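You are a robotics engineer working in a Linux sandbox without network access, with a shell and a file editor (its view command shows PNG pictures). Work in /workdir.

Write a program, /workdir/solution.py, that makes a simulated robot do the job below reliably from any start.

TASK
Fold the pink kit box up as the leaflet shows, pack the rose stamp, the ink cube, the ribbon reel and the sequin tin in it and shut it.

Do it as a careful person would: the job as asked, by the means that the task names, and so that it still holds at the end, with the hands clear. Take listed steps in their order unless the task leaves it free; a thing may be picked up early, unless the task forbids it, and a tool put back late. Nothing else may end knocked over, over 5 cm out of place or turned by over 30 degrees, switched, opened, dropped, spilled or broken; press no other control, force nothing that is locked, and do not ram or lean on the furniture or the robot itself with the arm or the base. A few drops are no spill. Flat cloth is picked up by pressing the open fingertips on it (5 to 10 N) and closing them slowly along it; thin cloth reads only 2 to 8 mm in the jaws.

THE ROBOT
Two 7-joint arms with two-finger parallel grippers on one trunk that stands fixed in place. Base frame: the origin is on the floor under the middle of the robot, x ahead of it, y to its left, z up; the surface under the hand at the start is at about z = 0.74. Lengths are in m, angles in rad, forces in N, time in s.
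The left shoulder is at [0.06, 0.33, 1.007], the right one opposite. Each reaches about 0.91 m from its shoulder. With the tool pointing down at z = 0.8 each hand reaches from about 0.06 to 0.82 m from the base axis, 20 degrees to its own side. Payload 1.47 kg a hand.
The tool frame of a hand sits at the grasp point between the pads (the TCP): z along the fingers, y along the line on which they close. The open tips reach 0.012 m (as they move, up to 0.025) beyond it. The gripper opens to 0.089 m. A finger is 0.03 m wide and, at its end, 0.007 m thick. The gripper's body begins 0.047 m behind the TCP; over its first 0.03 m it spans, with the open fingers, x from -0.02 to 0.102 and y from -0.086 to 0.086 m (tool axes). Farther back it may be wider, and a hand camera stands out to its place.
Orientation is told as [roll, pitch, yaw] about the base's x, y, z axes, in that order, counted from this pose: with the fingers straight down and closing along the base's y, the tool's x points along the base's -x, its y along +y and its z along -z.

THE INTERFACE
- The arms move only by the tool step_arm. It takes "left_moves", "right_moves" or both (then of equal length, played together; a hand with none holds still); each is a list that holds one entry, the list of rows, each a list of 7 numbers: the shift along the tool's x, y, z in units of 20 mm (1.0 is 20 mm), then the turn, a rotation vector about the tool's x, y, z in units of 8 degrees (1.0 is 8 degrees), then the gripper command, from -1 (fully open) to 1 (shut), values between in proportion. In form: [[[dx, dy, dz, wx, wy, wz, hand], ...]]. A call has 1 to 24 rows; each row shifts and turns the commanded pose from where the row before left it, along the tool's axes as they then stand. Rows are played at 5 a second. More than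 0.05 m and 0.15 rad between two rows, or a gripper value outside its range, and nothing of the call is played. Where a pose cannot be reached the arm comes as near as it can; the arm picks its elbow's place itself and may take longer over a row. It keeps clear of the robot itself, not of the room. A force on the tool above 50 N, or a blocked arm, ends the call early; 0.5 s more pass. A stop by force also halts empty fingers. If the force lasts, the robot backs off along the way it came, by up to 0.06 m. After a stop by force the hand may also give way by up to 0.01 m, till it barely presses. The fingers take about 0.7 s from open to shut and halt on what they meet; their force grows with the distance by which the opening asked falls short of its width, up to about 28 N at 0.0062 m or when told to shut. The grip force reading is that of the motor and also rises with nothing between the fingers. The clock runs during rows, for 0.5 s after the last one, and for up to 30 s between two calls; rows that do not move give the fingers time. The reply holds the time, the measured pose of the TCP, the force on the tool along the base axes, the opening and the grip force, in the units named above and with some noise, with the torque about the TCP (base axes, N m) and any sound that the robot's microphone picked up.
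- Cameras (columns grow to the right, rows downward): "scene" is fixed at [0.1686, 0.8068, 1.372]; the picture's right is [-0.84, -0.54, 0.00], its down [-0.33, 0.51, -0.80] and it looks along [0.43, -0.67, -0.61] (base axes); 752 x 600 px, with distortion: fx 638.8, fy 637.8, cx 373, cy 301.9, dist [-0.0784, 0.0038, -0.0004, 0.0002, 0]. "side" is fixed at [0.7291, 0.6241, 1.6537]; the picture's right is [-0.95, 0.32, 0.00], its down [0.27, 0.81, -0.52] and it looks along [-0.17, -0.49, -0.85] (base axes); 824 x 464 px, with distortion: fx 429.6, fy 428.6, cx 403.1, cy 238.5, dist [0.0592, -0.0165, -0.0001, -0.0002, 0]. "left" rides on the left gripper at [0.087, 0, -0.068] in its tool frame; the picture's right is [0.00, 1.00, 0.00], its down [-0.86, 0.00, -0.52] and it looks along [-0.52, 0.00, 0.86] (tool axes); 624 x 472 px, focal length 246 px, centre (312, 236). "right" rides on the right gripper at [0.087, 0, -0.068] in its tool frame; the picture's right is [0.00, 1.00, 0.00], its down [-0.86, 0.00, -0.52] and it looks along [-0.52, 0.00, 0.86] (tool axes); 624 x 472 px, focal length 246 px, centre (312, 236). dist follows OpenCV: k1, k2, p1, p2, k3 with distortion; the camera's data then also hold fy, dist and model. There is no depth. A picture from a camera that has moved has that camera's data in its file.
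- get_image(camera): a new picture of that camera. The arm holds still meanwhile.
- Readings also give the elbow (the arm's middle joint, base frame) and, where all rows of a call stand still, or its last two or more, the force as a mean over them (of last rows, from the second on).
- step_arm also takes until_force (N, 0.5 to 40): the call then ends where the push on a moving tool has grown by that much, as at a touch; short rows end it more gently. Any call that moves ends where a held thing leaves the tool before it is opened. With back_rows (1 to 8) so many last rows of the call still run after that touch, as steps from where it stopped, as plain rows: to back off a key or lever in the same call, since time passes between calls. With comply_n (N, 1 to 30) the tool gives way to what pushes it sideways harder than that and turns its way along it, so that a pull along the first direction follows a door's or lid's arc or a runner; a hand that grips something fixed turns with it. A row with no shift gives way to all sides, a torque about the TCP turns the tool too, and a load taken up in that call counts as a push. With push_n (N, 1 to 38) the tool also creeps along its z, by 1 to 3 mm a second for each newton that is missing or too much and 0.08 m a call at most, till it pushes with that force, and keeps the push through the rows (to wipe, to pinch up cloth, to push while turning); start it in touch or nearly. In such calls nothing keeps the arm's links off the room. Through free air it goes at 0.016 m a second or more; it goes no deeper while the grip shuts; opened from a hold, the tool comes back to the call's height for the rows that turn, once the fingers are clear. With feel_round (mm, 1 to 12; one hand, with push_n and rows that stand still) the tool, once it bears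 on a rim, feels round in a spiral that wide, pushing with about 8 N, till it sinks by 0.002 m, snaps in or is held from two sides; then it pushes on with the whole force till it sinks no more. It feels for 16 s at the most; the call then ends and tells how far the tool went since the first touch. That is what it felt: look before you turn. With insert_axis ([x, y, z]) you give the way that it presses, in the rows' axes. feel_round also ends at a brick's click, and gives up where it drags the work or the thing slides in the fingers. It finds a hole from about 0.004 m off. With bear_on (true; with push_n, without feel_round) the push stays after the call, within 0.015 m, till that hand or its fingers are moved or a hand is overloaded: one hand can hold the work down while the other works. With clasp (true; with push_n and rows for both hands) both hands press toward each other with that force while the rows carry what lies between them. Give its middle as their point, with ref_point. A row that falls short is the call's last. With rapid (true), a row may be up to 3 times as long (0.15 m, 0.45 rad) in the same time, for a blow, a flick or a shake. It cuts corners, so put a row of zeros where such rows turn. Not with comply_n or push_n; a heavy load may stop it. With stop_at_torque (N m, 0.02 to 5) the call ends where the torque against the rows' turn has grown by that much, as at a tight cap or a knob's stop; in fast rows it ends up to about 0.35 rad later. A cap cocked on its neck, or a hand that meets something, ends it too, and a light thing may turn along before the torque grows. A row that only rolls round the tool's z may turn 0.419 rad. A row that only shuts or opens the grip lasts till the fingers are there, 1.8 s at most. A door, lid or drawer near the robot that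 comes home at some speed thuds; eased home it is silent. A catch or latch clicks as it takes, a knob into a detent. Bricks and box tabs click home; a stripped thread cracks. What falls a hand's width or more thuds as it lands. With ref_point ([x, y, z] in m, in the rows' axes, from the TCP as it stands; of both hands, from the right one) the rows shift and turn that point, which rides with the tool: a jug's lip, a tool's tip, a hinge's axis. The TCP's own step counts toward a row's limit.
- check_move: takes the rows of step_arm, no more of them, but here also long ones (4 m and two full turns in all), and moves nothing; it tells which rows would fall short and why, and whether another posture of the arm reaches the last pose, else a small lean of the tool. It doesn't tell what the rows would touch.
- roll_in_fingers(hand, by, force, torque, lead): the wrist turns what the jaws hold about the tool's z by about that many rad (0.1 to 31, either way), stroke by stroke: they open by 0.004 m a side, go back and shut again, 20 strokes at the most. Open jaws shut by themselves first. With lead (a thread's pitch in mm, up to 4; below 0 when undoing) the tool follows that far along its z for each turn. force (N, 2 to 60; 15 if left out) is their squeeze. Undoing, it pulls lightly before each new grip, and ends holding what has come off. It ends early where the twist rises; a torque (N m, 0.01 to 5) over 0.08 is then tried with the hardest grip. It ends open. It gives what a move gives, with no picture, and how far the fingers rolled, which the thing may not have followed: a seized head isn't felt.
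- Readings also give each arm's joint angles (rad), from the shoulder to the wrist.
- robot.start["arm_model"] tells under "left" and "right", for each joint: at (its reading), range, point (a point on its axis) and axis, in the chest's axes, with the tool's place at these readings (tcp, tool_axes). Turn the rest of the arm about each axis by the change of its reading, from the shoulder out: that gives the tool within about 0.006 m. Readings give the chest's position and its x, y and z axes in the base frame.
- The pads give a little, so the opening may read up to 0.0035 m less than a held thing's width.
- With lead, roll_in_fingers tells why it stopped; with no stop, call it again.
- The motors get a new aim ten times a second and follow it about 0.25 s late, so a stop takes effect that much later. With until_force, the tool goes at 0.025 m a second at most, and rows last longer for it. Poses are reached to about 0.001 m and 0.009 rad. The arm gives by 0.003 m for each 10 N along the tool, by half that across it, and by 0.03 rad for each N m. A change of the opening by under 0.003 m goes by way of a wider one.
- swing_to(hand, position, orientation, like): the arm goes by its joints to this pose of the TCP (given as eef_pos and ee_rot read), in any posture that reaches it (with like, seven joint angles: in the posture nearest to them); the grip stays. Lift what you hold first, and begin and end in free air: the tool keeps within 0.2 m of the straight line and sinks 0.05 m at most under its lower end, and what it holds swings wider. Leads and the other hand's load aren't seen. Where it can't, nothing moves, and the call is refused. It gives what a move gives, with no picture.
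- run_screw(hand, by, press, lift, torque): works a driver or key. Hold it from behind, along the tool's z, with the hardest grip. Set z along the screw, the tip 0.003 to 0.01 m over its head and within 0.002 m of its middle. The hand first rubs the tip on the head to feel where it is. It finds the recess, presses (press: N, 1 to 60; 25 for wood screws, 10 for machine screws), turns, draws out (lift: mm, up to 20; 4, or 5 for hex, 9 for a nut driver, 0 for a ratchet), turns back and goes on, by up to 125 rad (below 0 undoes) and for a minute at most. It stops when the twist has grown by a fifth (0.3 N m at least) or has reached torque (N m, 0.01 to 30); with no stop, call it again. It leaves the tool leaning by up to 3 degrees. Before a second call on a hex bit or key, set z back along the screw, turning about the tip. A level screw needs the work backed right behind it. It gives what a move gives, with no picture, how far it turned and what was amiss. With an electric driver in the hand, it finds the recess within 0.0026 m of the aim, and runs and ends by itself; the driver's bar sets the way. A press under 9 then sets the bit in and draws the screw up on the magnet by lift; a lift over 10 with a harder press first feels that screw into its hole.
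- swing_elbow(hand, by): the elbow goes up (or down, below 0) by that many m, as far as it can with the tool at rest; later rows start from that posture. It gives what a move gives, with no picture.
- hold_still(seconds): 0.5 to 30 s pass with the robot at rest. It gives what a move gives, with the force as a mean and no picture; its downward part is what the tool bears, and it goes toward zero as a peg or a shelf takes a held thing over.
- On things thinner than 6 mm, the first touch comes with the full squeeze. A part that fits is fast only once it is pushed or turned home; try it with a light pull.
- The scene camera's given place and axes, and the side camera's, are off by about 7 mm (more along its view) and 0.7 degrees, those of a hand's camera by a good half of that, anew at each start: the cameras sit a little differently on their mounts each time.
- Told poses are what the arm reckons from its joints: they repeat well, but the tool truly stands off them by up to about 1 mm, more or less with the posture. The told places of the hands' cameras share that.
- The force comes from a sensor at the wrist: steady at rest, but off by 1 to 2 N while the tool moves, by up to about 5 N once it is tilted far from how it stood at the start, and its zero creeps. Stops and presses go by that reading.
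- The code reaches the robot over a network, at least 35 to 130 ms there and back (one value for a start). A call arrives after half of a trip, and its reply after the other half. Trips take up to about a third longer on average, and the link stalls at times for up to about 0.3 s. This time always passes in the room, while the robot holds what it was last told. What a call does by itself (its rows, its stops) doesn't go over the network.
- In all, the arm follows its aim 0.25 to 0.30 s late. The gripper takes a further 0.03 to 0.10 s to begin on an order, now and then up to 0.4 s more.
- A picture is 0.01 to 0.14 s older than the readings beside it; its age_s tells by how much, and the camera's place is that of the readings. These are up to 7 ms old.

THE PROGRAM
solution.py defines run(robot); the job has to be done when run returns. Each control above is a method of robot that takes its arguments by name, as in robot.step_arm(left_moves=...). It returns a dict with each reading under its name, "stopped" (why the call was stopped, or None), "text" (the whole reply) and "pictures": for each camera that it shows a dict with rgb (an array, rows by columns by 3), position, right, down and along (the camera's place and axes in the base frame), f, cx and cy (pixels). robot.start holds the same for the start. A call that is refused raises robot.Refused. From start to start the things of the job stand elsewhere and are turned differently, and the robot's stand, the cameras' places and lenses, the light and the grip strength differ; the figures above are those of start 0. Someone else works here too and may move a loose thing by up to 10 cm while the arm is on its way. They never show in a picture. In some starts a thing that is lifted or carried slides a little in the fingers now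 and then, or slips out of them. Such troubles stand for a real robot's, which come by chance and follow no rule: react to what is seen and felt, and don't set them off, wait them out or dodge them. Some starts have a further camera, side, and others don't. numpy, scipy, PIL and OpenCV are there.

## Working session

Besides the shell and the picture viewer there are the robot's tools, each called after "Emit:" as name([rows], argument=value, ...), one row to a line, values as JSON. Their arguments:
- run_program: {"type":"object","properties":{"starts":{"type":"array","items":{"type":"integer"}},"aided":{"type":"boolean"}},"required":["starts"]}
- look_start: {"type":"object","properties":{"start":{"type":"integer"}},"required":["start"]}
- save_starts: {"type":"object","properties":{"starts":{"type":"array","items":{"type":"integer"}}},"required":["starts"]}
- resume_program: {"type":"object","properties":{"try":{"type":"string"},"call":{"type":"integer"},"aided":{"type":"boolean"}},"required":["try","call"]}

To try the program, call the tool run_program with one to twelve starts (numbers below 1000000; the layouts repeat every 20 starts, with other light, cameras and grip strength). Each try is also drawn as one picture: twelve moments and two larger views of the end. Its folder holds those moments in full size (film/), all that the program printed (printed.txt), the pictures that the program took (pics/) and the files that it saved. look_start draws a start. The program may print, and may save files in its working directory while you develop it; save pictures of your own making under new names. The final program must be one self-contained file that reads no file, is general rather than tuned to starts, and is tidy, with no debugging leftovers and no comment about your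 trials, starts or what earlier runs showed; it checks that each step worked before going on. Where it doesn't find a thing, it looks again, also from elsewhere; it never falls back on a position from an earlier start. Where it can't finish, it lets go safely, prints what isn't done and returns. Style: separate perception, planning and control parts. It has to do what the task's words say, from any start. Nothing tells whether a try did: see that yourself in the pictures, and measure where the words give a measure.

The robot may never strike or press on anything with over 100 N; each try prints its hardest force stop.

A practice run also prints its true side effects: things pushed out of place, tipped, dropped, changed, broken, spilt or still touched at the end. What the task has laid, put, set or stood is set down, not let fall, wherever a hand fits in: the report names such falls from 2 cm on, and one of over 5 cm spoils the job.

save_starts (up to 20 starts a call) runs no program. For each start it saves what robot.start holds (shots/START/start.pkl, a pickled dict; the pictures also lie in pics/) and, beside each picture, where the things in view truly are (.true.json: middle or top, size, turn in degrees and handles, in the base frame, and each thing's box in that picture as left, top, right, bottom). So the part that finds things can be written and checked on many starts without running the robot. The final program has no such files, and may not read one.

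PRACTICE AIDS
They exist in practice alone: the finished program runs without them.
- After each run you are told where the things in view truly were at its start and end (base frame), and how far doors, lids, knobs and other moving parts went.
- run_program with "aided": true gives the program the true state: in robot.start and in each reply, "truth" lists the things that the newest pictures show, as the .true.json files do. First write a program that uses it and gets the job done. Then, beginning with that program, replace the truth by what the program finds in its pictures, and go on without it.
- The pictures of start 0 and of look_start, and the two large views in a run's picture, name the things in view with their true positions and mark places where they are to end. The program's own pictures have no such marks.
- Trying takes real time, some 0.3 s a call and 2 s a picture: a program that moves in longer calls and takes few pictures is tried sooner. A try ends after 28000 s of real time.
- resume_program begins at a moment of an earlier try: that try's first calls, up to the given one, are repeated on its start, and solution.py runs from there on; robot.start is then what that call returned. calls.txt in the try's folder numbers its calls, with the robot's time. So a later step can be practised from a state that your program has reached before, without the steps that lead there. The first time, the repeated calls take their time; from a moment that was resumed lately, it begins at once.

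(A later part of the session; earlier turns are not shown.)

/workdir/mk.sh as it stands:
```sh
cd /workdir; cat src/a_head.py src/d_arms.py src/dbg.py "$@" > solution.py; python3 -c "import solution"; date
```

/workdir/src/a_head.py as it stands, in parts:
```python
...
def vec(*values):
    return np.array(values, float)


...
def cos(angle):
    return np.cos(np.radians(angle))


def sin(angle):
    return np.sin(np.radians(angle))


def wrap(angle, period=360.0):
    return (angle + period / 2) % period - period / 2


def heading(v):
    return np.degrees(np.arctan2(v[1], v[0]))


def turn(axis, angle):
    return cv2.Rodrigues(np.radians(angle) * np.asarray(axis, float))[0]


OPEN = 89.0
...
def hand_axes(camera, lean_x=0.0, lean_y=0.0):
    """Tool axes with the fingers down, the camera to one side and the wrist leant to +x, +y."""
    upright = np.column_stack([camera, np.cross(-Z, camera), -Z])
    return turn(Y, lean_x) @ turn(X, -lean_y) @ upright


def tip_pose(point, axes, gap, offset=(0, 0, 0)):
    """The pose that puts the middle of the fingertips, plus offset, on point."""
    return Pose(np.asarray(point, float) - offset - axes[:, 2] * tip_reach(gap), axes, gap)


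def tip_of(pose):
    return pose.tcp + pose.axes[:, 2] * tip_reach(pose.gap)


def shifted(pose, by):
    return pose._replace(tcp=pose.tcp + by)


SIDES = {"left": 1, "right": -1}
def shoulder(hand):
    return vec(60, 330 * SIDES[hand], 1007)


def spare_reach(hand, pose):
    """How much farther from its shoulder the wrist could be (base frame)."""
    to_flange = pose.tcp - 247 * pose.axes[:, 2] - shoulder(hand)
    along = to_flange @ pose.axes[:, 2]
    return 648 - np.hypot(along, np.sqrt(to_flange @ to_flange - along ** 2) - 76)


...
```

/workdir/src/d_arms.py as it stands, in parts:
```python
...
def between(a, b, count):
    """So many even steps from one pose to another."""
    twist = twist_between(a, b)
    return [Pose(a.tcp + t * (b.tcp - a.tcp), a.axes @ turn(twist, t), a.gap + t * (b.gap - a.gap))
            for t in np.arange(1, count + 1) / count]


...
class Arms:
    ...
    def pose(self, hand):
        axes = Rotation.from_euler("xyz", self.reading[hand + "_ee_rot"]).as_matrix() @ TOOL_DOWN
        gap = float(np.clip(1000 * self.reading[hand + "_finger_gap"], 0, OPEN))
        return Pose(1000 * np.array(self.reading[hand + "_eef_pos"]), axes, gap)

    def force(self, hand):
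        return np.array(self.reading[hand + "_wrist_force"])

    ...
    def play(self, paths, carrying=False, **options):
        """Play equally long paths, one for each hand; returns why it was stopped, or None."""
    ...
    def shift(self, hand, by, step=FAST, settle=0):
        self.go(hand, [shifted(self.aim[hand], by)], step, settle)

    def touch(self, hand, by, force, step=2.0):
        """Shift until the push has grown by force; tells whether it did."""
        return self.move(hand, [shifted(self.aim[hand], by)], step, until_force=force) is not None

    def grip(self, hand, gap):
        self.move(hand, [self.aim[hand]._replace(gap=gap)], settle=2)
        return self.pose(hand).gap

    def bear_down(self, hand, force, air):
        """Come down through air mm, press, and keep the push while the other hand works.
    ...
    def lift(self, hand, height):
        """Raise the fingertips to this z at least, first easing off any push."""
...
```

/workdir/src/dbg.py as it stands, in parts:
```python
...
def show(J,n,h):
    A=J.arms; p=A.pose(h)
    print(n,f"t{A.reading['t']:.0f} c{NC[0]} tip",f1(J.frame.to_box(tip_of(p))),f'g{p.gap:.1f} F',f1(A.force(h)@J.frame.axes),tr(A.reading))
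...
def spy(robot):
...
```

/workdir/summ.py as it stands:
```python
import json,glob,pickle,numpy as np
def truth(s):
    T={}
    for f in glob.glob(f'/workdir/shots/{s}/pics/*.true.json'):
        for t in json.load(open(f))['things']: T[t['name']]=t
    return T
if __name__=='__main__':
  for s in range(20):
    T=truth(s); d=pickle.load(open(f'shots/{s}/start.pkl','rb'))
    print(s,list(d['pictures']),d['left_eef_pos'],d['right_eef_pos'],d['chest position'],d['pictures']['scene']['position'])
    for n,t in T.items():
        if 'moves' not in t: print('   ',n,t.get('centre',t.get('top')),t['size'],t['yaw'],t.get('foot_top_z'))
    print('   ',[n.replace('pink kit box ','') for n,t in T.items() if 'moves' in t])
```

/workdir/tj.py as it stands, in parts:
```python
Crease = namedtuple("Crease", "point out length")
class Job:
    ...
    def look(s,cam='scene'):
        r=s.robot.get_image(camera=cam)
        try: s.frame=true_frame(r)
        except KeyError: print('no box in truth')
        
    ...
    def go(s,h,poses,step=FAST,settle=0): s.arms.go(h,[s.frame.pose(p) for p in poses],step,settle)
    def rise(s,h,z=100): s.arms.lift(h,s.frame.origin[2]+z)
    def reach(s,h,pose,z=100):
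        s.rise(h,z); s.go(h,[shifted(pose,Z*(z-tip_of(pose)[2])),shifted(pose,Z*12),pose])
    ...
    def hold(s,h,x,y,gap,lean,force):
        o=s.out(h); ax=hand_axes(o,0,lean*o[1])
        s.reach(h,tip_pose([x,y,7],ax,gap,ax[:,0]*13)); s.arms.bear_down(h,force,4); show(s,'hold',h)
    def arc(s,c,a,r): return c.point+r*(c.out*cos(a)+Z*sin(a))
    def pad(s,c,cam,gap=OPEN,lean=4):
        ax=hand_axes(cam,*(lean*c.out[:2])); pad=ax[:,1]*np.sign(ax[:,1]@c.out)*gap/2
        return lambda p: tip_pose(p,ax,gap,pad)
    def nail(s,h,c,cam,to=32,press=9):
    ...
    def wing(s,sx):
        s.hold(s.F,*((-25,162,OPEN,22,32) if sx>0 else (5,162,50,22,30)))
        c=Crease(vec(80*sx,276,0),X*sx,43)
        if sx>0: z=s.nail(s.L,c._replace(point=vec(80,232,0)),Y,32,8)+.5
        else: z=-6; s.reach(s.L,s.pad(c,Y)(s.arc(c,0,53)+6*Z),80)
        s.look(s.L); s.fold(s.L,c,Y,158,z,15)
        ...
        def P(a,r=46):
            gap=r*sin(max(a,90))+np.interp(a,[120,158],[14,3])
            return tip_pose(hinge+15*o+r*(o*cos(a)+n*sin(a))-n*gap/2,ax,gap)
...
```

View /workdir/v/a.png

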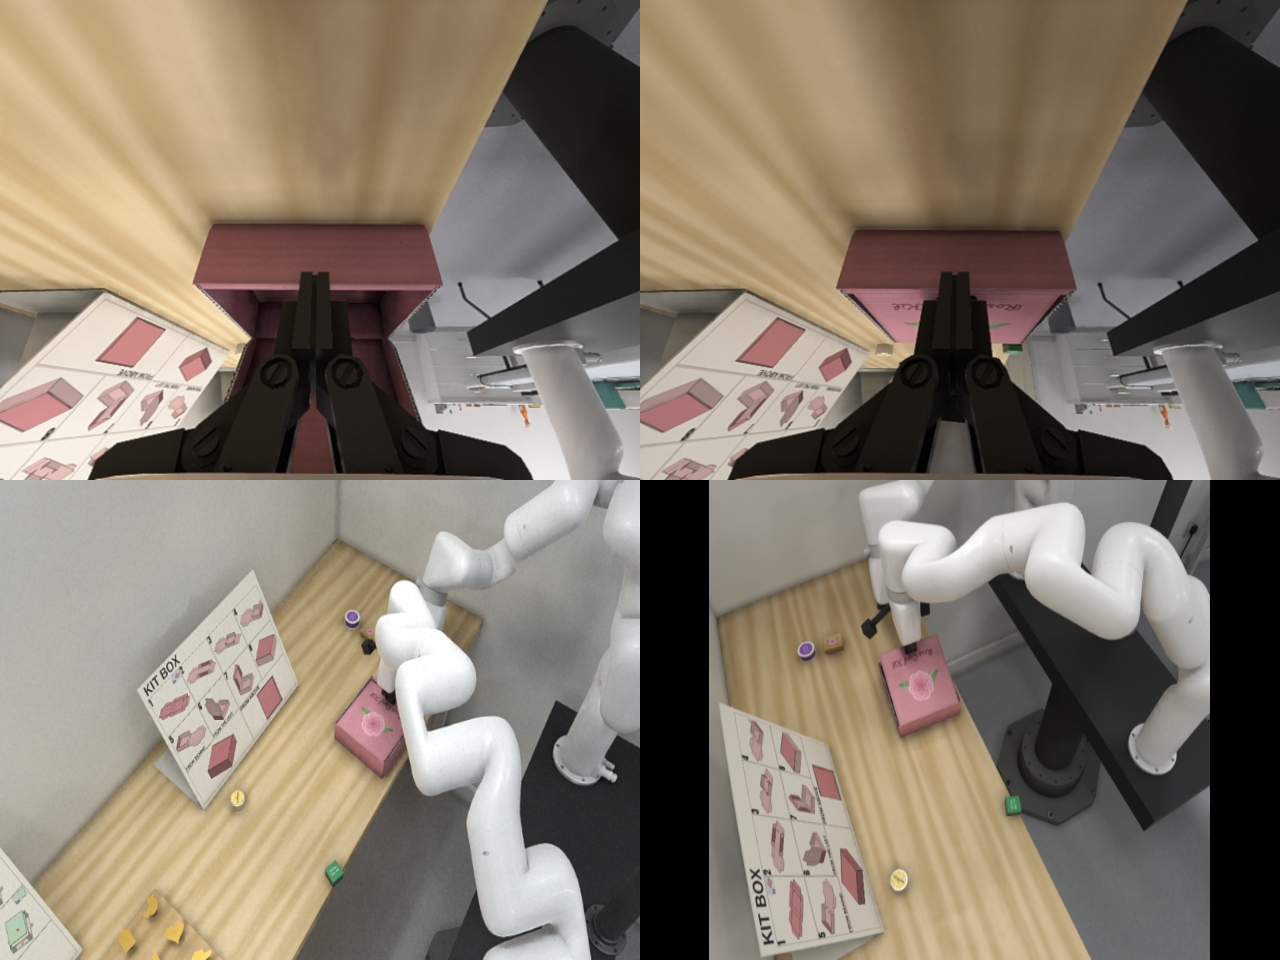

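```bash
cd /workdir
cat > t7.py <<'E'
def run(robot):
    s=J=Job(spy(robot)); L,F=J.L,J.F; A=J.arms
    s.look('side')
    s.go(L,[tip_pose([0,-5,57],hand_axes(X,0,22),0)],10); show(s,'slid',L); s.look('side')
    ax=hand_axes(-Y,0,-6)
    s.go(F,[tip_pose([0,-84,80],ax,0),tip_pose([0,-84,62],ax,0)]); A.bear_down(F,20,6); show(s,'F',F)
    s.rise(L,90); ax=hand_axes(X,0,15); s.look('side')
    s.go(L,[tip_pose([0,135,90],ax,0),tip_pose([0,135,40],ax,0)]); s.look('scene'); A.reading=s.robot.hold_still(seconds=.5); show(s,'behind',L)
    for y in (108,102,98,95,92,89):
        s.go(L,[tip_pose([0,y,40],ax,0)],5); show(s,f'y{y}',L)
    A.reading=s.robot.hold_still(seconds=30); show(s,'wait',L)
    s.go(L,[tip_pose([0,135,40],ax,0)],5); show(s,'Loff',L)
    s.rise(F,110); show(s,'Foff',L)
    A.reading=s.robot.hold_still(seconds=10); show(s,'wait',L)
E
bash mk.sh tj.py t7.py
```

```text
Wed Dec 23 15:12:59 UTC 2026
```

Emit:
resume_program(try="037_start7", call=255, aided=true)

```text
start 7: the program ran to its end; ended at 589 s after 24 calls; force stops 0; side effects: kit box lid is still touched; picture: runs/038_start7/film.png
truly, at the start (base frame, m): pink kit box middle [0.613, -0.076, 0.741], turned -2.0 degrees; rose stamp middle [0.725, -0.317, 0.751], turned -8.0 degrees; pink kit box inside top [0.613, -0.074, 0.743], turned -2.0 degrees; ink cube middle [0.508, 0.27, 0.75], turned -64.0 degrees; ribbon reel middle [0.803, -0.329, 0.75], turned -83.0 degrees; sequin tin middle [0.756, 0.303, 0.751], turned 128.0 degrees; pink kit box left front ear middle [0.499, -0.186, 0.741], turned to -0.0 degrees (shut 90.0, open 0.0); pink kit box left side middle [0.503, -0.071, 0.741], turned to 0.0 degrees (shut 90.0, open 0.0); pink kit box left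 lid wing middle [0.523, 0.156, 0.741], turned to 0.0 degrees (shut 90.0, open 0.0); pink kit box left back ear middle [0.508, 0.043, 0.741], turned to 0.0 degrees (shut 90.0, open 0.0); pink kit box front wall middle [0.608, -0.191, 0.741], turned to -0.0 degrees (shut 90.0, open 0.0); pink kit box wall top middle [0.607, -0.22, 0.741], turned to -0.0 degrees (shut 90.0, open 0.0); pink kit box inner wall middle [0.606, -0.248, 0.741], turned to -0.0 degrees (shut 90.0, open 0.0); pink kit box lid middle [0.622, 0.148, 0.741], turned to 0.0 degrees (shut 90.0, open 0.0); pink kit box back wall middle [0.618, 0.039, 0.741], turned to -0.0 degrees (shut 90.0, open 0.0); pink kit box lid flap middle [0.627, 0.253, 0.741], turned to 0.0 degrees (shut 90.0, open 0.0)
truly, at the end (base frame, m): pink kit box middle [0.552, -0.071, 0.741], turned -4.0 degrees; rose stamp middle [0.725, -0.317, 0.751], turned -8.0 degrees; pink kit box inside top [0.552, -0.069, 0.743], turned -4.0 degrees; ink cube middle [0.458, 0.284, 0.75], turned -109.0 degrees; ribbon reel middle [0.803, -0.329, 0.75], turned -83.0 degrees; sequin tin middle [0.756, 0.303, 0.751], turned 128.0 degrees; pink kit box lid flap middle [0.547, -0.14, 0.822], turned to 103.1 degrees (shut 90.0, open 0.0); pink kit box back wall middle [0.559, 0.02, 0.767], turned to 85.9 degrees (shut 90.0, open 0.0); pink kit box wall top middle [0.545, -0.157, 0.793], turned to 87.2 degrees (shut 90.0, open 0.0); pink kit box left back ear middle [0.503, 0.019, 0.767], turned to 89.3 degrees (shut 90.0, open 0.0); pink kit box right back ear middle [0.614, 0.01, 0.767], turned to 89.3 degrees (shut 90.0, open 0.0); pink kit box inner wall middle [0.546, -0.153, 0.768], turned to 91.9 degrees (shut 90.0, open 0.0); pink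 kit box front wall middle [0.545, -0.16, 0.767], turned to 89.4 degrees (shut 90.0, open 0.0); pink kit box lid middle [0.553, -0.059, 0.818], turned to 76.7 degrees (shut 90.0, open 0.0); pink kit box right front ear middle [0.6, -0.161, 0.767], turned to 89.6 degrees (shut 90.0, open 0.0); pink kit box left lid wing middle [0.474, -0.062, 0.8], turned to 93.0 degrees (shut 90.0, open 0.0)
truly, parts that move: pink kit box left front ear turns from 90 (shut) to 0 (open) degrees: -0 at the start, -0 to -0 on the way, -0 at the end; pink kit box left side turns from 90 (shut) to 0 (open) degrees: 0 at the start, 0 to 89.3 on the way, 89.3 at the end; pink kit box left lid wing turns from 90 (shut) to 0 (open) degrees: 0 at the start, 0 to 93 on the way, 93 at the end; pink kit box left back ear turns from 90 (shut) to 0 (open) degrees: 0 at the start, 0 to 90.7 on the way, 89.3 at the end; pink kit box front wall turns from 90 (shut) to 0 (open) degrees: -0 at the start, -0 to 90.5 on the way, 89.4 at the end; pink kit box wall top turns from 90 (shut) to 0 (open) degrees: -0 at the start, -0 to 87.5 on the way, 87.2 at the end; pink kit box inner wall turns from 90 (shut) to 0 (open) degrees: -0 at the start, -0 to 91.9 on the way, 91.9 at the end; pink kit box lid turns from 90 (shut) to 0 (open) degrees: 0 at the start, 0 to 91.7 on the way, 76.7 at the end
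slid t526 c3 tip -0.9,-4.7,57.3 g0.0 F 0.4,0.3,1.2 box 550,-68,-4 IW=92 WT=87 FW=89 BW=88 LID=91 FL=103 LW=93 RW=97 LS=89 RS=89
F t534 c9 tip -0.9,-84.7,53.6 g0.0 F -3.2,-0.6,21.7 box 550,-68,-4 RFE=90
behind t538 c14 tip -0.8,134.5,38.8 g0.0 F 0.1,0.0,0.2 box 550,-68,-4 LBE=90 RBE=90
y108 t540 c15 tip -0.1,108.0,38.1 g0.0 F 0.2,0.2,0.3 box 551,-68,-4 
y102 t541 c16 tip 0.1,102.5,38.9 g0.0 F -0.3,1.0,0.4 box 551,-68,-4 BW=89
y98 t542 c17 tip 0.4,101.3,39.5 g0.0 F -1.7,5.2,0.9 box 551,-68,-4 LID=89
y95 t542 c18 tip 1.1,101.0,39.2 g0.0 F -1.9,8.3,1.7 box 551,-68,-4 
y92 t543 c19 tip 2.1,100.3,38.9 g0.0 F -0.9,10.2,2.2 box 552,-69,-5 
y89 t544 c20 tip 2.9,98.5,38.5 g0.0 F -0.4,12.3,2.3 box 552,-71,-5 
wait t574 c21 tip 2.2,96.7,38.6 g0.0 F 0.4,10.5,1.7 box 552,-73,-5 
Loff t577 c22 tip -0.4,134.2,39.1 g0.0 F -0.3,0.2,-0.1 box 552,-73,-5 
Foff t579 c23 tip -0.1,134.2,38.4 g0.0 F -0.4,-0.0,0.0 box 552,-71,-4 BW=86 LID=77
wait t590 c24 tip -0.2,134.3,38.4 g0.0 F -0.4,0.1,-0.1 box 552,-71,-4
```

```bash
cd /workdir
cat runs/030_start7/printed.txt | cut -c1-130; sed -n '123,160p' runs/030_start7/calls.txt | tr '\n' ';'
```

```text
  [3] stopped in row 3 (left hand): the held thing left the tool; the commanded pose is now the measured one
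hold t262 c11 tip -27.1,174.4,7.3 g89.0 F -1.1,-0.7,31.5 box 539,-79,0 IW=91 LS=89 RS=89 LBE=84 RBE=83
z 0.4 edge -4.9 t267 c14 tip 73.7,232.9,3.4 g88.8 F 3.1,-0.5,1.5 box 539,-79,0 
nail t269 c15 tip 63.9,234.7,27.5 g89.0 F 9.5,1.1,0.4 box 540,-78,1 RW=34
rel t271 c16 tip 84.3,232.1,7.2 g88.5 F -0.2,-0.1,-0.2 box 540,-78,1 RW=13
30 t275 c19 tip 69.2,276.6,21.5 g88.8 F 5.8,-0.4,-1.4 box 540,-78,1 RW=40
to t278 c20 tip 27.6,276.7,17.5 g45.6 F 2.3,1.0,3.4 box 540,-78,1 RW=155
wait t294 c21 tip 27.1,276.3,16.8 g45.6 F 1.7,0.7,2.6 box 540,-78,1 RW=157
rel t296 c23 tip 47.5,276.2,80.1 g45.1 F -0.6,-0.4,-0.1 box 540,-78,1 RW=94
hold t304 c27 tip 33.2,173.3,18.0 g89.0 F 1.3,-2.7,25.1 box 540,-78,1 RW=88
30 t309 c31 tip -71.9,278.3,15.4 g88.8 F -7.3,1.6,-1.0 box 539,-77,0 tilt4 LW=7 RW=92
to t312 c32 tip -25.6,276.2,14.0 g44.8 F 0.0,0.0,-0.2 box 546,-75,-3 LW=11 RW=162
wait t328 c33 tip -25.8,276.1,14.1 g44.8 F -0.5,0.0,-0.3 box 546,-75,-3 
rel t331 c35 tip -47.1,276.4,79.7 g44.8 F -0.4,-0.3,-0.3 box 546,-75,-3 
hold t342 c41 tip -2.7,186.9,8.1 g64.1 F -0.9,0.1,32.1 box 548,-73,-3 RW=97
z 0.2 edge 7.0 t349 c44 tip 0.2,313.7,2.7 g89.0 F -2.5,16.1,3.9 box 548,-73,-3 
nail t351 c45 tip -0.4,307.4,24.9 g89.0 F -2.7,10.5,2.3 box 548,-73,-3 FL=31
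rel t352 c46 tip 0.3,325.2,7.8 g88.8 F -0.4,0.1,-0.2 box 548,-73,-3 FL=10
30 t356 c49 tip 0.4,299.8,20.4 g88.8 F -0.5,6.0,-0.2 box 548,-73,-3 FL=34
to t359 c50 tip 0.6,253.1,8.6 g45.6 F -1.7,2.4,4.7 box 548,-73,-3 FL=172
wait t375 c51 tip 0.7,253.0,8.6 g45.6 F -1.3,2.3,4.8 box 548,-74,-3 
rel t378 c53 tip 0.2,276.5,80.4 g44.8 F -0.2,0.2,0.4 box 548,-74,-3 FL=104
  [54] stopped in row 8 (right hand): the held thing left the tool; the commanded pose is now the measured one
123 245.2 s step_arm;124 245.2 s get_image;125 246.2 s step_arm;126 247.2 s step_arm;127 248.8 s step_arm;128 251.0 s step_arm;129 252.0 s step_arm;130 255.0 s step_arm;131 257.1 s step_arm;132 258.5 s step_arm;133 260.3 s step_arm;134 261.5 s step_arm;135 263.5 s step_arm;136 266.2 s step_arm;137 267.4 s step_arm;138 269.1 s step_arm;139 270.7 s step_arm;140 270.8 s get_image;141 272.4 s step_arm;142 274.8 s step_arm;143 277.9 s step_arm;144 293.5 s hold_still;145 295.2 s step_arm;146 296.2 s step_arm;147 298.6 s step_arm;148 300.4 s step_arm;149 302.4 s step_arm;150 303.5 s step_arm;151 305.5 s step_arm;152 305.6 s get_image;153 306.6 s step_arm;154 308.9 s step_arm;155 312.1 s step_arm;156 327.7 s hold_still;157 329.4 s step_arm;158 331.2 s step_arm;159 333.4 s step_arm;160 334.9 s step_arm;
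```

```bash
cd /workdir && python3 -c "
from summ import truth
T=truth(7)
for k in ('rose stamp','ink cube','ribbon reel','sequin tin'): print(T[k] if isinstance(T,dict) else [t for t in T if t['name']==k][0])
" ; cat > t8.py <<'E'
def flap2(s):
    s.hold(s.F,0,175,60,25,32)
    c=Crease(vec(0,308,0),Y,43); h=s.L
    z=s.nail(h,c,X,32,8)+.5
    s.look(h); L=43; P=s.pad(c,X)
    s.go(h,[P(s.arc(c,0,L+10)+Z*4),P(s.arc(c,0,L+6)+Z*z)],15)
    s.go(h,[P(s.arc(c,0,L-4)+Z*z)]+[P(s.arc(c,a,L-7)) for a in(10,20,30)],5)
    s.go(h,[P(s.arc(c,a,L-8)) for a in np.linspace(40,112,8)],10,1); show(s,'to',h)
    s.go(h,[P(s.arc(c,a,r)) for a,r in((90,L-8),(70,L-6),(50,L+12))],12); s.rise(h,80); show(s,'rel',h)
def back2(s):
    L=s.L; A=s.arms; s.hold(s.F,0,-56,50,20,20); s.look('side')
    c=Crease(vec(0,89,1.5),Y,219); u=lambda a: vec(0,cos(a),sin(a))
    def G(a,gap=0,d=20,r=219):
        fl=np.interp(a,[0,90],[57,45])
        return tip_pose(s.arc(c,a,r)+d*u(a+fl),hand_axes(X,0,90-a-fl),gap)
    s.reach(L,G(0,40,60),80); s.go(L,[G(0,40)],15); print(A.grip(L,0)); show(s,'pinch',L)
    for aa in ((10,20,30,40),(50,60,70),(80,92)):
        s.go(L,[G(a,r=219.5) for a in aa],15,1); show(s,f'up{aa[-1]}',L)
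    s.look('scene'); A.reading=s.robot.hold_still(seconds=10); show(s,'wait',L)
    s.go(L,[G(a) for a in (80,70,60,50)],15); show(s,'down',L); A.grip(L,50); s.go(L,[G(50,50,75)]); s.look('side'); s.rise(s.F); show(s,'off',L)
def pack(s):
    A=s.arms
    for name,slot,w in (('rose stamp',(36,-27),44),('ink cube',(-36,39),34),('ribbon reel',(-36,-24),50),('sequin tin',(36,36),41)):
        T={}
        for cam in ('scene','side'): T.update({t['name']:t for t in s.robot.get_image(camera=cam)['truth']})
        t=T[name]; p=np.array(t['centre'])*1000; p[2]=740.3+8; h='left' if p[1]>-50 else 'right'; side=SIDES[h]
        yaw={'rose stamp':wrap(t['yaw'],180),'ink cube':wrap(t['yaw'],90)}.get(name,heading(p-shoulder(h)))
        for tilt in range(0,40,3):
            g=tip_pose(p,turn(Z,yaw)@hand_axes(X,-tilt),w+25)
            if spare_reach(h,g)>10: break
        A.lift(h,840); A.go(h,[shifted(g,Z*(tip_of(A.aim[h])[2]-748)),shifted(g,30*Z)]); f0=A.force(h); A.go(h,[g],10); print(name,tilt,A.grip(h,0))
        A.shift(h,70*Z,settle=4); print('weight',A.force(h)-f0)
        q=s.frame.pose(tip_pose([*slot,11],hand_axes(X,-tilt),w+25))._replace(gap=0)
        A.go(h,[shifted(q,(170 if h==s.L else 70)*Z)._replace(tcp=np.r_[g.tcp[:2],q.tcp[2]+(230 if h==s.L else 70)]),shifted(q,(230 if h==s.L else 70)*Z),shifted(q,60*Z)]); A.go(h,[shifted(q,5*Z)],12); show(s,'above',h)
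        A.touch(h,-9*Z,3,1.5); show(s,'down',h); A.grip(h,w+6); show(s,'open',h); A.lift(h,990 if h==s.L else 860)
        s.go(h,[tip_pose([0,260*side,250],hand_axes(X),OPEN)])
def run(robot):
    s=J=Job(spy(robot)); L,F=J.L,J.F; A=J.arms
    s.wing(-1); flap2(s); back2(s); s.go(L,[tip_pose([0,300,250],hand_axes(X),OPEN)]); s.go(F,[tip_pose([0,-200,150],hand_axes(X),OPEN)]); pack(s)
E
bash mk.sh tj.py t8.py
```

```text
{'name': 'rose stamp', 'centre': [0.725, -0.317, 0.751], 'size': [0.056, 0.044, 0.022], 'yaw': -8.0, 'tilt': 0, 'foot_top_z': [0.74, 0.762], 'box': [80, 284, 115, 311]}
{'name': 'ink cube', 'centre': [0.508, 0.27, 0.75], 'size': [0.034, 0.034, 0.021], 'yaw': -64.0, 'tilt': 0, 'foot_top_z': [0.74, 0.761], 'box': [385, 184, 413, 213]}
{'name': 'ribbon reel', 'centre': [0.803, -0.329, 0.75], 'size': [0.05, 0.05, 0.02], 'yaw': -83.0, 'tilt': 0, 'foot_top_z': [0.74, 0.76], 'box': [94, 311, 124, 333]}
{'name': 'sequin tin', 'centre': [0.756, 0.303, 0.751], 'size': [0.041, 0.041, 0.022], 'yaw': 128.0, 'tilt': 0, 'foot_top_z': [0.74, 0.762], 'box': [383, 296, 404, 317]}
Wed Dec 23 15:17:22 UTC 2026
```

Emit:
resume_program(try="030_start7", call=146, aided=true)

```text
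start 7: the program crashed; ended at 387 s after 45 calls; force stops 0; side effects: kit box is still touched; kit box flap is still touched; picture: runs/039_start7/film.png
truly, at the start (base frame, m): pink kit box middle [0.613, -0.076, 0.741], turned -2.0 degrees; rose stamp middle [0.725, -0.317, 0.751], turned -8.0 degrees; pink kit box inside top [0.613, -0.074, 0.743], turned -2.0 degrees; ink cube middle [0.508, 0.27, 0.75], turned -64.0 degrees; ribbon reel middle [0.803, -0.329, 0.75], turned -83.0 degrees; sequin tin middle [0.756, 0.303, 0.751], turned 128.0 degrees; pink kit box left front ear middle [0.499, -0.186, 0.741], turned to -0.0 degrees (shut 90.0, open 0.0); pink kit box left side middle [0.503, -0.071, 0.741], turned to 0.0 degrees (shut 90.0, open 0.0); pink kit box left lid wing middle [0.523, 0.156, 0.741], turned to 0.0 degrees (shut 90.0, open 0.0); pink kit box left back ear middle [0.508, 0.043, 0.741], turned to 0.0 degrees (shut 90.0, open 0.0); pink kit box front wall middle [0.608, -0.191, 0.741], turned to -0.0 degrees (shut 90.0, open 0.0); pink kit box wall top middle [0.607, -0.22, 0.741], turned to -0.0 degrees (shut 90.0, open 0.0); pink kit box inner wall middle [0.606, -0.248, 0.741], turned to -0.0 degrees (shut 90.0, open 0.0); pink kit box lid middle [0.622, 0.148, 0.741], turned to 0.0 degrees (shut 90.0, open 0.0); pink kit box back wall middle [0.618, 0.039, 0.741], turned to -0.0 degrees (shut 90.0, open 0.0); pink kit box lid flap middle [0.627, 0.253, 0.741], turned to 0.0 degrees (shut 90.0, open 0.0)
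truly, at the end (base frame, m): pink kit box middle [0.54, -0.078, 0.742], turned 0.0 degrees; rose stamp middle [0.725, -0.317, 0.751], turned -8.0 degrees; ink cube middle [0.458, 0.284, 0.75], turned -109.0 degrees; ribbon reel middle [0.803, -0.329, 0.75], turned -83.0 degrees; sequin tin middle [0.756, 0.303, 0.751], turned 128.0 degrees; pink kit box lid flap middle [0.539, 0.017, 0.975], turned to 43.3 degrees (shut 90.0, open 0.0); pink kit box inner wall middle [0.54, -0.16, 0.768], turned to 91.6 degrees (shut 90.0, open 0.0); pink kit box front wall middle [0.54, -0.167, 0.767], turned to 89.4 degrees (shut 90.0, open 0.0); pink kit box wall top middle [0.54, -0.164, 0.793], turned to 87.6 degrees (shut 90.0, open 0.0); pink kit box left side middle [0.455, -0.078, 0.767], turned to 89.1 degrees (shut 90.0, open 0.0); pink kit box right side middle [0.624, -0.078, 0.767], turned to 89.0 degrees (shut 90.0, open 0.0); pink kit box lid middle [0.539, 0.026, 0.876], turned to 9.3 degrees (shut 90.0, open 0.0); pink kit box left lid wing middle [0.461, 0.006, 0.88], turned to 92.6 degrees (shut 90.0, open 0.0); pink kit box right lid wing middle [0.618, 0.007, 0.88], turned to 93.8 degrees (shut 90.0, open 0.0); pink kit box back wall middle [0.539, 0.017, 0.767], turned to 77.8 degrees (shut 90.0, open 0.0); pink kit box left back ear middle [0.484, 0.008, 0.767], turned to 88.7 degrees (shut 90.0, open 0.0)
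truly, parts that move: pink kit box left front ear turns from 90 (shut) to 0 (open) degrees: -0 at the start, -0 to -0 on the way, -0 at the end; pink kit box left side turns from 90 (shut) to 0 (open) degrees: 0 at the start, 0 to 89.2 on the way, 89.1 at the end; pink kit box left lid wing turns from 90 (shut) to 0 (open) degrees: 0 at the start, 0 to 154.7 on the way, 92.6 at the end; pink kit box left back ear turns from 90 (shut) to 0 (open) degrees: 0 at the start, 0 to 88.7 on the way, 88.7 at the end; pink kit box front wall turns from 90 (shut) to 0 (open) degrees: -0 at the start, -0 to 89.4 on the way, 89.4 at the end; pink kit box wall top turns from 90 (shut) to 0 (open) degrees: -0 at the start, -0 to 87.9 on the way, 87.6 at the end; pink kit box inner wall turns from 90 (shut) to 0 (open) degrees: -0 at the start, -0 to 91.6 on the way, 91.6 at the end; pink kit box lid turns from 90 (shut) to 0 (open) degrees: 0 at the start, -0.4 to 11.5 on the way, 9.3 at the end
5 c6 tip 3.4,174.3,7.4 g52.9 F -0.7,1.0,29.2 box 539,-79,1 IW=92 RW=94 LS=89 RS=89 LBE=84 RBE=83
30 t310 c10 tip -71.6,277.1,14.7 g88.8 F -7.6,-0.9,-3.1 box 539,-79,1 WT=88 LW=26
to t314 c11 tip -25.2,276.1,16.7 g45.6 F -1.2,-0.3,4.3 box 538,-80,0 LW=154
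wait t329 c12 tip -25.3,276.0,16.3 g45.6 F -0.3,-0.9,3.7 box 538,-80,0 
rel t332 c14 tip -47.7,276.6,79.9 g45.1 F -0.1,-0.2,-0.3 box 538,-80,0 LW=93
  [15] stopped in row 8 (right hand): the held thing left the tool; the commanded pose is now the measured one
hold t345 c21 tip -2.9,186.9,8.3 g63.3 F 0.2,1.8,31.7 box 539,-79,0 
z 0.1 edge -0.0 t352 c24 tip 0.6,306.7,2.9 g89.0 F 0.1,7.6,2.1 box 539,-80,0 
nail t354 c25 tip 0.2,299.8,24.7 g89.0 F -2.1,11.0,2.6 box 539,-80,0 FL=31
rel t356 c26 tip 0.8,318.6,8.1 g88.8 F -0.3,-0.3,0.4 box 539,-80,0 FL=10
to t361 c30 tip 2.3,262.3,37.1 g88.8 F -3.1,18.6,4.8 box 539,-80,0 FL=96
rel t364 c32 tip 0.3,299.4,80.5 g88.8 F -0.2,0.1,0.1 box 539,-80,0 FL=48
  [33] stopped in row 8 (right hand): the held thing left the tool; the commanded pose is now the measured one
hold t374 c38 tip -0.9,-43.1,7.4 g52.1 F -0.3,0.4,18.5 box 539,-80,0 FW=89
2.8
pinch t379 c42 tip 0.3,318.8,17.4 g2.8 F -0.2,1.0,0.6 box 539,-80,0 FL=57
up40 t382 c43 tip -0.4,255.8,161.0 g2.8 F -0.4,-1.7,-1.9 box 539,-80,0 LID=12 FL=48
up70 t385 c44 tip -0.2,154.9,224.6 g2.8 F 1.3,0.0,-2.9 box 539,-80,0 FL=45 LBE=88 RBE=88
  [45] left hand out of reach, approached as far as the arm can: row 5 (row 5: the arm is stretched; short by 0.007 m and 0.017 rad)
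Traceback (most recent call last):
  File "solution.py", line 473, in run
    s.wing(-1); flap2(s); back2(s); s.go(L,[tip_pose([0,300,250],hand_axes(X),OPEN)]); s.go(F,[tip_pose([0,-200,150],hand_axes(X),OPEN)]); pack(s)
                          ~~~~~^^^
  File "solution.py", line 452, in back2
    s.go(L,[G(a,r=219.5) for a in aa],15,1); show(s,f'up{aa[-1]}',L)
    ~~~~^^^^^^^^^^^^^^^^^^^^^^^^^^^^^^^^^^^
  File "solution.py", line 301, in go
    def go(s,h,poses,step=FAST,settle=0): s.arms.go(h,[s.frame.pose(p) for p in poses],step,settle)
                                          ~~~~~~~~~^^^^^^^^^^^^^^^^^^^^^^^^^^^^^^^^^^^^^^^^^^^^^^^^
  File "solution.py", line 206, in go
    raise Trouble(stopped)
<run_path>.Trouble: a pose was out of reach
```

```bash
cd /workdir && python3 - <<'E'
s=open('t8.py').read()
s=s.replace("s.go(h,[P(s.arc(c,a,L-8)) for a in np.linspace(40,112,8)],10,1)","Q=lambda a,r: s.pad(c,X,np.interp(a,[45,100],[OPEN,45]))(s.arc(c,a,r))\n    s.go(h,[Q(a,L-8) for a in np.linspace(40,114,8)],10,1)")
s=s.replace("s.go(h,[P(s.arc(c,a,r)) for a,r in((90,L-8)","s.go(h,[Q(a,r) for a,r in((90,L-8)")
s=s.replace("hand_axes(X,0,90-a-fl),gap)","turn(X,a+fl-90)@hand_axes(X,-20),gap)").replace("[57,45]","[55,42]")
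s=s.replace("s.wing(-1); flap2","flap2")
open('t8.py','w').write(s)
E
bash mk.sh tj.py t8.py
```

```text
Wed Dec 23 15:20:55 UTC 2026
```

Emit:
resume_program(try="039_start7", call=160, aided=true)

```text
start 7: the program crashed; ended at 384 s after 31 calls; force stops 0; side effects: kit box is still touched; kit box flap is still touched; picture: runs/040_start7/film.png
truly, at the start (base frame, m): pink kit box middle [0.613, -0.076, 0.741], turned -2.0 degrees; rose stamp middle [0.725, -0.317, 0.751], turned -8.0 degrees; pink kit box inside top [0.613, -0.074, 0.743], turned -2.0 degrees; ink cube middle [0.508, 0.27, 0.75], turned -64.0 degrees; ribbon reel middle [0.803, -0.329, 0.75], turned -83.0 degrees; sequin tin middle [0.756, 0.303, 0.751], turned 128.0 degrees; pink kit box left front ear middle [0.499, -0.186, 0.741], turned to -0.0 degrees (shut 90.0, open 0.0); pink kit box left side middle [0.503, -0.071, 0.741], turned to 0.0 degrees (shut 90.0, open 0.0); pink kit box left lid wing middle [0.523, 0.156, 0.741], turned to 0.0 degrees (shut 90.0, open 0.0); pink kit box left back ear middle [0.508, 0.043, 0.741], turned to 0.0 degrees (shut 90.0, open 0.0); pink kit box front wall middle [0.608, -0.191, 0.741], turned to -0.0 degrees (shut 90.0, open 0.0); pink kit box wall top middle [0.607, -0.22, 0.741], turned to -0.0 degrees (shut 90.0, open 0.0); pink kit box inner wall middle [0.606, -0.248, 0.741], turned to -0.0 degrees (shut 90.0, open 0.0); pink kit box lid middle [0.622, 0.148, 0.741], turned to 0.0 degrees (shut 90.0, open 0.0); pink kit box back wall middle [0.618, 0.039, 0.741], turned to -0.0 degrees (shut 90.0, open 0.0); pink kit box lid flap middle [0.627, 0.253, 0.741], turned to 0.0 degrees (shut 90.0, open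 0.0)
truly, at the end (base frame, m): pink kit box middle [0.537, -0.083, 0.742], turned 1.0 degrees; rose stamp middle [0.725, -0.317, 0.751], turned -8.0 degrees; ink cube middle [0.458, 0.284, 0.75], turned -109.0 degrees; ribbon reel middle [0.803, -0.329, 0.75], turned -83.0 degrees; sequin tin middle [0.756, 0.303, 0.751], turned 128.0 degrees; pink kit box lid flap middle [0.536, -0.005, 0.976], turned to 40.4 degrees (shut 90.0, open 0.0); pink kit box inner wall middle [0.537, -0.165, 0.768], turned to 91.6 degrees (shut 90.0, open 0.0); pink kit box front wall middle [0.538, -0.172, 0.767], turned to 89.4 degrees (shut 90.0, open 0.0); pink kit box wall top middle [0.537, -0.169, 0.793], turned to 87.6 degrees (shut 90.0, open 0.0); pink kit box left side middle [0.452, -0.084, 0.767], turned to 89.1 degrees (shut 90.0, open 0.0); pink kit box right side middle [0.621, -0.082, 0.767], turned to 89.0 degrees (shut 90.0, open 0.0); pink kit box lid middle [0.536, 0.011, 0.876], turned to 9.2 degrees (shut 90.0, open 0.0); pink kit box left lid wing middle [0.457, -0.01, 0.879], turned to 92.6 degrees (shut 90.0, open 0.0); pink kit box right lid wing middle [0.614, -0.008, 0.879], turned to 93.8 degrees (shut 90.0, open 0.0); pink kit box back wall middle [0.536, 0.01, 0.767], turned to 82.3 degrees (shut 90.0, open 0.0); pink kit box left back ear middle [0.48, 0.003, 0.767], turned to 89.0 degrees (shut 90.0, open 0.0)
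truly, parts that move: pink kit box left front ear turns from 90 (shut) to 0 (open) degrees: -0 at the start, -0 to -0 on the way, -0 at the end; pink kit box left side turns from 90 (shut) to 0 (open) degrees: 0 at the start, 0 to 89.1 on the way, 89.1 at the end; pink kit box left lid wing turns from 90 (shut) to 0 (open) degrees: 0 at the start, 0 to 154.7 on the way, 92.6 at the end; pink kit box left back ear turns from 90 (shut) to 0 (open) degrees: 0 at the start, 0 to 89 on the way, 89 at the end; pink kit box front wall turns from 90 (shut) to 0 (open) degrees: -0 at the start, -0 to 89.4 on the way, 89.4 at the end; pink kit box wall top turns from 90 (shut) to 0 (open) degrees: -0 at the start, -0 to 87.7 on the way, 87.6 at the end; pink kit box inner wall turns from 90 (shut) to 0 (open) degrees: -0 at the start, -0 to 91.6 on the way, 91.6 at the end; pink kit box lid turns from 90 (shut) to 0 (open) degrees: 0 at the start, 0 to 11.1 on the way, 9.2 at the end
hold t342 c7 tip -2.4,186.9,8.2 g64.4 F -2.6,-1.1,32.0 box 537,-83,0 IW=92 WT=88 LW=93 RW=94 LS=89 RS=89 LBE=84 RBE=83
z 0.5 edge -2.8 t349 c10 tip 0.7,303.9,2.9 g88.8 F -0.3,3.7,1.2 box 537,-83,0 
nail t350 c11 tip 1.2,296.7,25.4 g89.0 F -0.4,9.8,2.4 box 537,-83,0 FL=32
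rel t352 c12 tip 0.2,315.7,7.4 g88.8 F -0.6,0.1,-0.2 box 537,-83,0 FL=10
to t358 c16 tip 0.1,273.7,33.0 g45.9 F -0.5,3.0,-0.1 box 537,-83,0 FL=113
rel t360 c18 tip 0.4,301.4,79.5 g85.1 F -0.4,-0.2,-0.1 box 537,-83,0 FL=56
  [19] stopped in row 8 (right hand): the held thing left the tool; the commanded pose is now the measured one
hold t372 c24 tip -1.7,-43.5,7.5 g51.2 F -1.3,0.1,18.8 box 537,-83,0 
2.8
pinch t376 c28 tip 0.3,319.4,17.2 g2.8 F -0.1,-0.6,0.5 box 537,-83,0 
up40 t380 c29 tip -0.1,257.8,160.4 g3.1 F -0.9,-2.1,-2.2 box 537,-83,0 BW=31 LID=11 FL=47
up70 t382 c30 tip -0.0,156.7,225.1 g3.1 F 2.2,-0.3,-3.0 box 537,-83,0 BW=62 FL=42 LBE=87 RBE=87
  [31] left hand out of reach, approached as far as the arm can: row 7 (row 7: the arm would meet the other arm; short by 0.011 m and 0.035 rad)
Traceback (most recent call last):
  File "solution.py", line 474, in run
    flap2(s); back2(s); s.go(L,[tip_pose([0,300,250],hand_axes(X),OPEN)]); s.go(F,[tip_pose([0,-200,150],hand_axes(X),OPEN)]); pack(s)
              ~~~~~^^^
  File "solution.py", line 453, in back2
    s.go(L,[G(a,r=219.5) for a in aa],15,1); show(s,f'up{aa[-1]}',L)
    ~~~~^^^^^^^^^^^^^^^^^^^^^^^^^^^^^^^^^^^
  File "solution.py", line 301, in go
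    def go(s,h,poses,step=FAST,settle=0): s.arms.go(h,[s.frame.pose(p) for p in poses],step,settle)
                                          ~~~~~~~~~^^^^^^^^^^^^^^^^^^^^^^^^^^^^^^^^^^^^^^^^^^^^^^^^
  File "solution.py", line 206, in go
    raise Trouble(stopped)
<run_path>.Trouble: a pose was out of reach
```

```bash
cd /workdir && sed -i 's/\[55,42\]/[55,22]/' t8.py && python3 - <<'E'
s=open('t8.py').read()
s=s.replace("flap2(s); back2(s)","back2(s)").replace("s.hold(s.F,0,-56,50,20,20); ","")
open('t8.py','w').write(s)
E
bash mk.sh tj.py t8.py; grep -n "55,22" t8.py
```

```text
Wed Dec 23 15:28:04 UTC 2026
15:        fl=np.interp(a,[0,90],[55,22])
```

Emit:
resume_program(try="040_start7", call=184, aided=true)

```text
start 7: the program crashed; ended at 449 s after 44 calls; force stops 0; side effects: none; picture: runs/041_start7/film.png
truly, at the start (base frame, m): pink kit box middle [0.613, -0.076, 0.741], turned -2.0 degrees; rose stamp middle [0.725, -0.317, 0.751], turned -8.0 degrees; pink kit box inside top [0.613, -0.074, 0.743], turned -2.0 degrees; ink cube middle [0.508, 0.27, 0.75], turned -64.0 degrees; ribbon reel middle [0.803, -0.329, 0.75], turned -83.0 degrees; sequin tin middle [0.756, 0.303, 0.751], turned 128.0 degrees; pink kit box left front ear middle [0.499, -0.186, 0.741], turned to -0.0 degrees (shut 90.0, open 0.0); pink kit box left side middle [0.503, -0.071, 0.741], turned to 0.0 degrees (shut 90.0, open 0.0); pink kit box left lid wing middle [0.523, 0.156, 0.741], turned to 0.0 degrees (shut 90.0, open 0.0); pink kit box left back ear middle [0.508, 0.043, 0.741], turned to 0.0 degrees (shut 90.0, open 0.0); pink kit box front wall middle [0.608, -0.191, 0.741], turned to -0.0 degrees (shut 90.0, open 0.0); pink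 kit box wall top middle [0.607, -0.22, 0.741], turned to -0.0 degrees (shut 90.0, open 0.0); pink kit box inner wall middle [0.606, -0.248, 0.741], turned to -0.0 degrees (shut 90.0, open 0.0); pink kit box lid middle [0.622, 0.148, 0.741], turned to 0.0 degrees (shut 90.0, open 0.0); pink kit box back wall middle [0.618, 0.039, 0.741], turned to -0.0 degrees (shut 90.0, open 0.0); pink kit box lid flap middle [0.627, 0.253, 0.741], turned to 0.0 degrees (shut 90.0, open 0.0)
truly, at the end (base frame, m): pink kit box middle [0.537, -0.083, 0.741], turned 0.0 degrees; rose stamp middle [0.573, -0.11, 0.754], turned 0.0 degrees; pink kit box inside top [0.537, -0.082, 0.743], turned 0.0 degrees; ink cube middle [0.502, -0.045, 0.753], turned -91.0 degrees; ribbon reel middle [0.803, -0.329, 0.75], turned -83.0 degrees; sequin tin middle [0.756, 0.303, 0.751], turned 128.0 degrees; pink kit box lid flap middle [0.536, 0.186, 0.894], turned to 40.0 degrees (shut 90.0, open 0.0); pink kit box lid middle [0.537, 0.114, 0.823], turned to -0.3 degrees (shut 90.0, open 0.0); pink kit box right lid wing middle [0.615, 0.105, 0.841], turned to 93.8 degrees (shut 90.0, open 0.0); pink kit box left lid wing middle [0.458, 0.104, 0.841], turned to 92.6 degrees (shut 90.0, open 0.0); pink kit box back wall middle [0.537, 0.026, 0.757], turned to 37.2 degrees (shut 90.0, open 0.0); pink kit box right back ear middle [0.593, 0.005, 0.767], turned to 84.8 degrees (shut 90.0, open 0.0); pink kit box left back ear middle [0.481, 0.005, 0.767], turned to 84.8 degrees (shut 90.0, open 0.0); pink kit box wall top middle [0.537, -0.169, 0.793], turned to 87.6 degrees (shut 90.0, open 0.0); pink kit box right side middle [0.621, -0.083, 0.767], turned to 89.1 degrees (shut 90.0, open 0.0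); pink kit box left side middle [0.453, -0.084, 0.767], turned to 89.1 degrees (shut 90.0, open 0.0)
truly, parts that move: pink kit box left front ear turns from 90 (shut) to 0 (open) degrees: -0 at the start, -0 to -0 on the way, -0 at the end; pink kit box left side turns from 90 (shut) to 0 (open) degrees: 0 at the start, 0 to 89.1 on the way, 89.1 at the end; pink kit box left lid wing turns from 90 (shut) to 0 (open) degrees: 0 at the start, 0 to 92.6 on the way, 92.6 at the end; pink kit box left back ear turns from 90 (shut) to 0 (open) degrees: 0 at the start, 0 to 89.3 on the way, 84.8 at the end; pink kit box front wall turns from 90 (shut) to 0 (open) degrees: -0 at the start, -0 to 89.4 on the way, 89.4 at the end; pink kit box wall top turns from 90 (shut) to 0 (open) degrees: -0 at the start, -0 to 87.7 on the way, 87.6 at the end; pink kit box inner wall turns from 90 (shut) to 0 (open) degrees: -0 at the start, -0 to 91.6 on the way, 91.6 at the end; pink kit box lid turns from 90 (shut) to 0 (open) degrees: 0 at the start, -0.3 to 10.9 on the way, -0.3 at the end
3.1
pinch t377 c5 tip -0.1,319.4,17.3 g3.1 F -1.3,-0.7,0.4 box 537,-83,0 IW=92 WT=88 FL=55 LW=93 RW=94 LS=89 RS=89 LBE=84 RBE=83
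up40 t380 c6 tip -0.8,260.7,160.7 g3.1 F -1.0,-1.9,-2.6 box 537,-83,0 LID=11 FL=38
up70 t382 c7 tip -0.0,161.8,227.0 g3.1 F 1.0,-0.3,-2.7 box 537,-83,0 tilt1 FL=27 LBE=88 RBE=87
up92 t384 c8 tip 0.3,74.3,238.3 g3.1 F 2.6,0.9,-3.0 box 537,-83,0 BW=85 LID=8 FL=20 LBE=89
wait t395 c10 tip 0.1,74.1,238.3 g3.1 F 2.3,0.7,-3.1 box 537,-83,0 RBE=89
down t398 c11 tip 0.0,231.1,188.6 g3.1 F 0.6,-2.0,-2.5 box 537,-83,0 BW=49 LID=1 FL=36 LBE=86 RBE=86
off t402 c15 tip 0.3,234.0,243.9 g50.4 F 0.3,-0.2,0.2 box 537,-83,0 BW=37 LID=-0 FL=40 LBE=85 RBE=85
rose stamp 0 44.0
weight [ 0.   0.2 -0.2]
above t419 c25 tip 36.0,-26.6,11.3 g44.0 F -0.1,-0.3,-0.7 box 537,-83,0 FW=89
down t420 c26 tip 35.8,-26.6,6.4 g44.0 F 0.4,-0.4,-0.3 box 537,-83,0 
open t422 c27 tip 35.8,-26.6,7.2 g50.1 F -0.1,-0.4,-0.4 box 537,-83,0 
ink cube 0 34.4
weight [-0.4  0.2  0.3]
above t439 c37 tip -35.5,38.9,13.1 g33.9 F -0.2,-0.4,-0.1 box 537,-83,0 
down t441 c38 tip -35.5,38.8,7.7 g33.9 F 0.2,0.1,0.3 box 537,-83,0 
open t442 c39 tip -35.5,38.8,8.2 g40.3 F 0.0,-0.1,0.4 box 537,-83,0 
  [44] right hand out of reach, approached as far as the arm can: row 8 (row 8: the arm is stretched; short by 0.023 m and 0.017 rad)
Traceback (most recent call last):
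  File "solution.py", line 474, in run
    back2(s); s.go(L,[tip_pose([0,300,250],hand_axes(X),OPEN)]); s.go(F,[tip_pose([0,-200,150],hand_axes(X),OPEN)]); pack(s)
                                                                                                                     ~~~~^^^
  File "solution.py", line 466, in pack
    A.lift(h,840); A.go(h,[shifted(g,Z*(tip_of(A.aim[h])[2]-748)),shifted(g,30*Z)]); f0=A.force(h); A.go(h,[g],10); print(name,tilt,A.grip(h,0))
                   ~~~~^^^^^^^^^^^^^^^^^^^^^^^^^^^^^^^^^^^^^^^^^^^^^^^^^^^^^^^^^^^^
  File "solution.py", line 206, in go
    raise Trouble(stopped)
<run_path>.Trouble: a pose was out of reach
```

```bash
cd /workdir
cat > t9.py <<'E'
def run(robot):
    s=J=Job(spy(robot)); L,F=J.L,J.F; A=J.arms
    s.look('side')
    u=lambda a: vec(0,cos(a),sin(a))
    def T(y,z,lean): ax=hand_axes(-Y,0,-lean); return tip_pose([0,y,z],ax,0,-15*ax[:,0])
    s.go(F,[T(-150,120,35),T(-110,40,35),T(-92,40,35)])
    def P(bw,lid,r,lean,gap=0,off=0):
        a=bw+lid; ax=hand_axes(X,0,lean)
        return tip_pose(vec(0,89,1.5)+51*u(bw)+r*u(a)+(1.5+off)*u(a-90),ax,gap,ax[:,1]*(gap/2+3.25))
    s.go(L,[P(37,0,290,45),P(25,0,250,55),P(20,0,200,62),P(24,0,155,65)]); show(s,'at',L)
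    for a in ((40,0,155,65),(55,8,150,58),(75,12,140,50),(88,18,125,45,40),(89,35,100,38,89),(89,48,86,34,89),(89,60,86,31,89),(88,70,86,29.5,89),(88,70,91,29.5,89)):
        s.go(L,[P(*a)],15); show(s,f'{a}',L)
    def K(psi): return vec(0,-66,110)+43*vec(0,-cos(psi),-sin(psi))
    s.go(F,[T(-125,45,35),T(-125,85,10)]); s.look('side'); show(s,'ready',F)
    for psi in (20,35,50,65,78,90):
        k=K(psi); s.go(F,[T(k[1]+2,k[2]-np.interp(psi,[20,90],[13,4]),10)],5); show(s,f'psi{psi}',F)
    for phi,y in ((15,-66),(10,-77)):
        A.play({L:between(A.aim[L],s.frame.pose(P(88,92-phi,91,phi+9.5,89)),4),F:between(A.aim[F],s.frame.pose(T(y,63,10)),4)}); show(s,f'phi{phi}',L); show(s,'',F)
    s.go(F,[T(-100,66,10),T(-100,100,10)],15); show(s,'Foff',L)
    for phi in (5,1):
        s.go(L,[P(88,92-phi,91,phi+9.5,89)],4); show(s,f'phi{phi}',L)
    s.go(F,[T(-66,70,4),T(-66,62,4)],15); A.bear_down(F,10,6); show(s,'press',F)
    s.go(L,[P(90,89,94,12,89)],4); show(s,'square',L)
    A.reading=s.robot.hold_still(seconds=10)
    s.go(L,[P(88,90,84,12,89,10)],6); s.rise(L,150); s.rise(F,150); s.look('side'); show(s,'free',L)
    A.reading=s.robot.hold_still(seconds=30); show(s,'wait',L)
E
bash mk.sh tj.py t9.py
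```

```text
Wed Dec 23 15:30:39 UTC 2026
```

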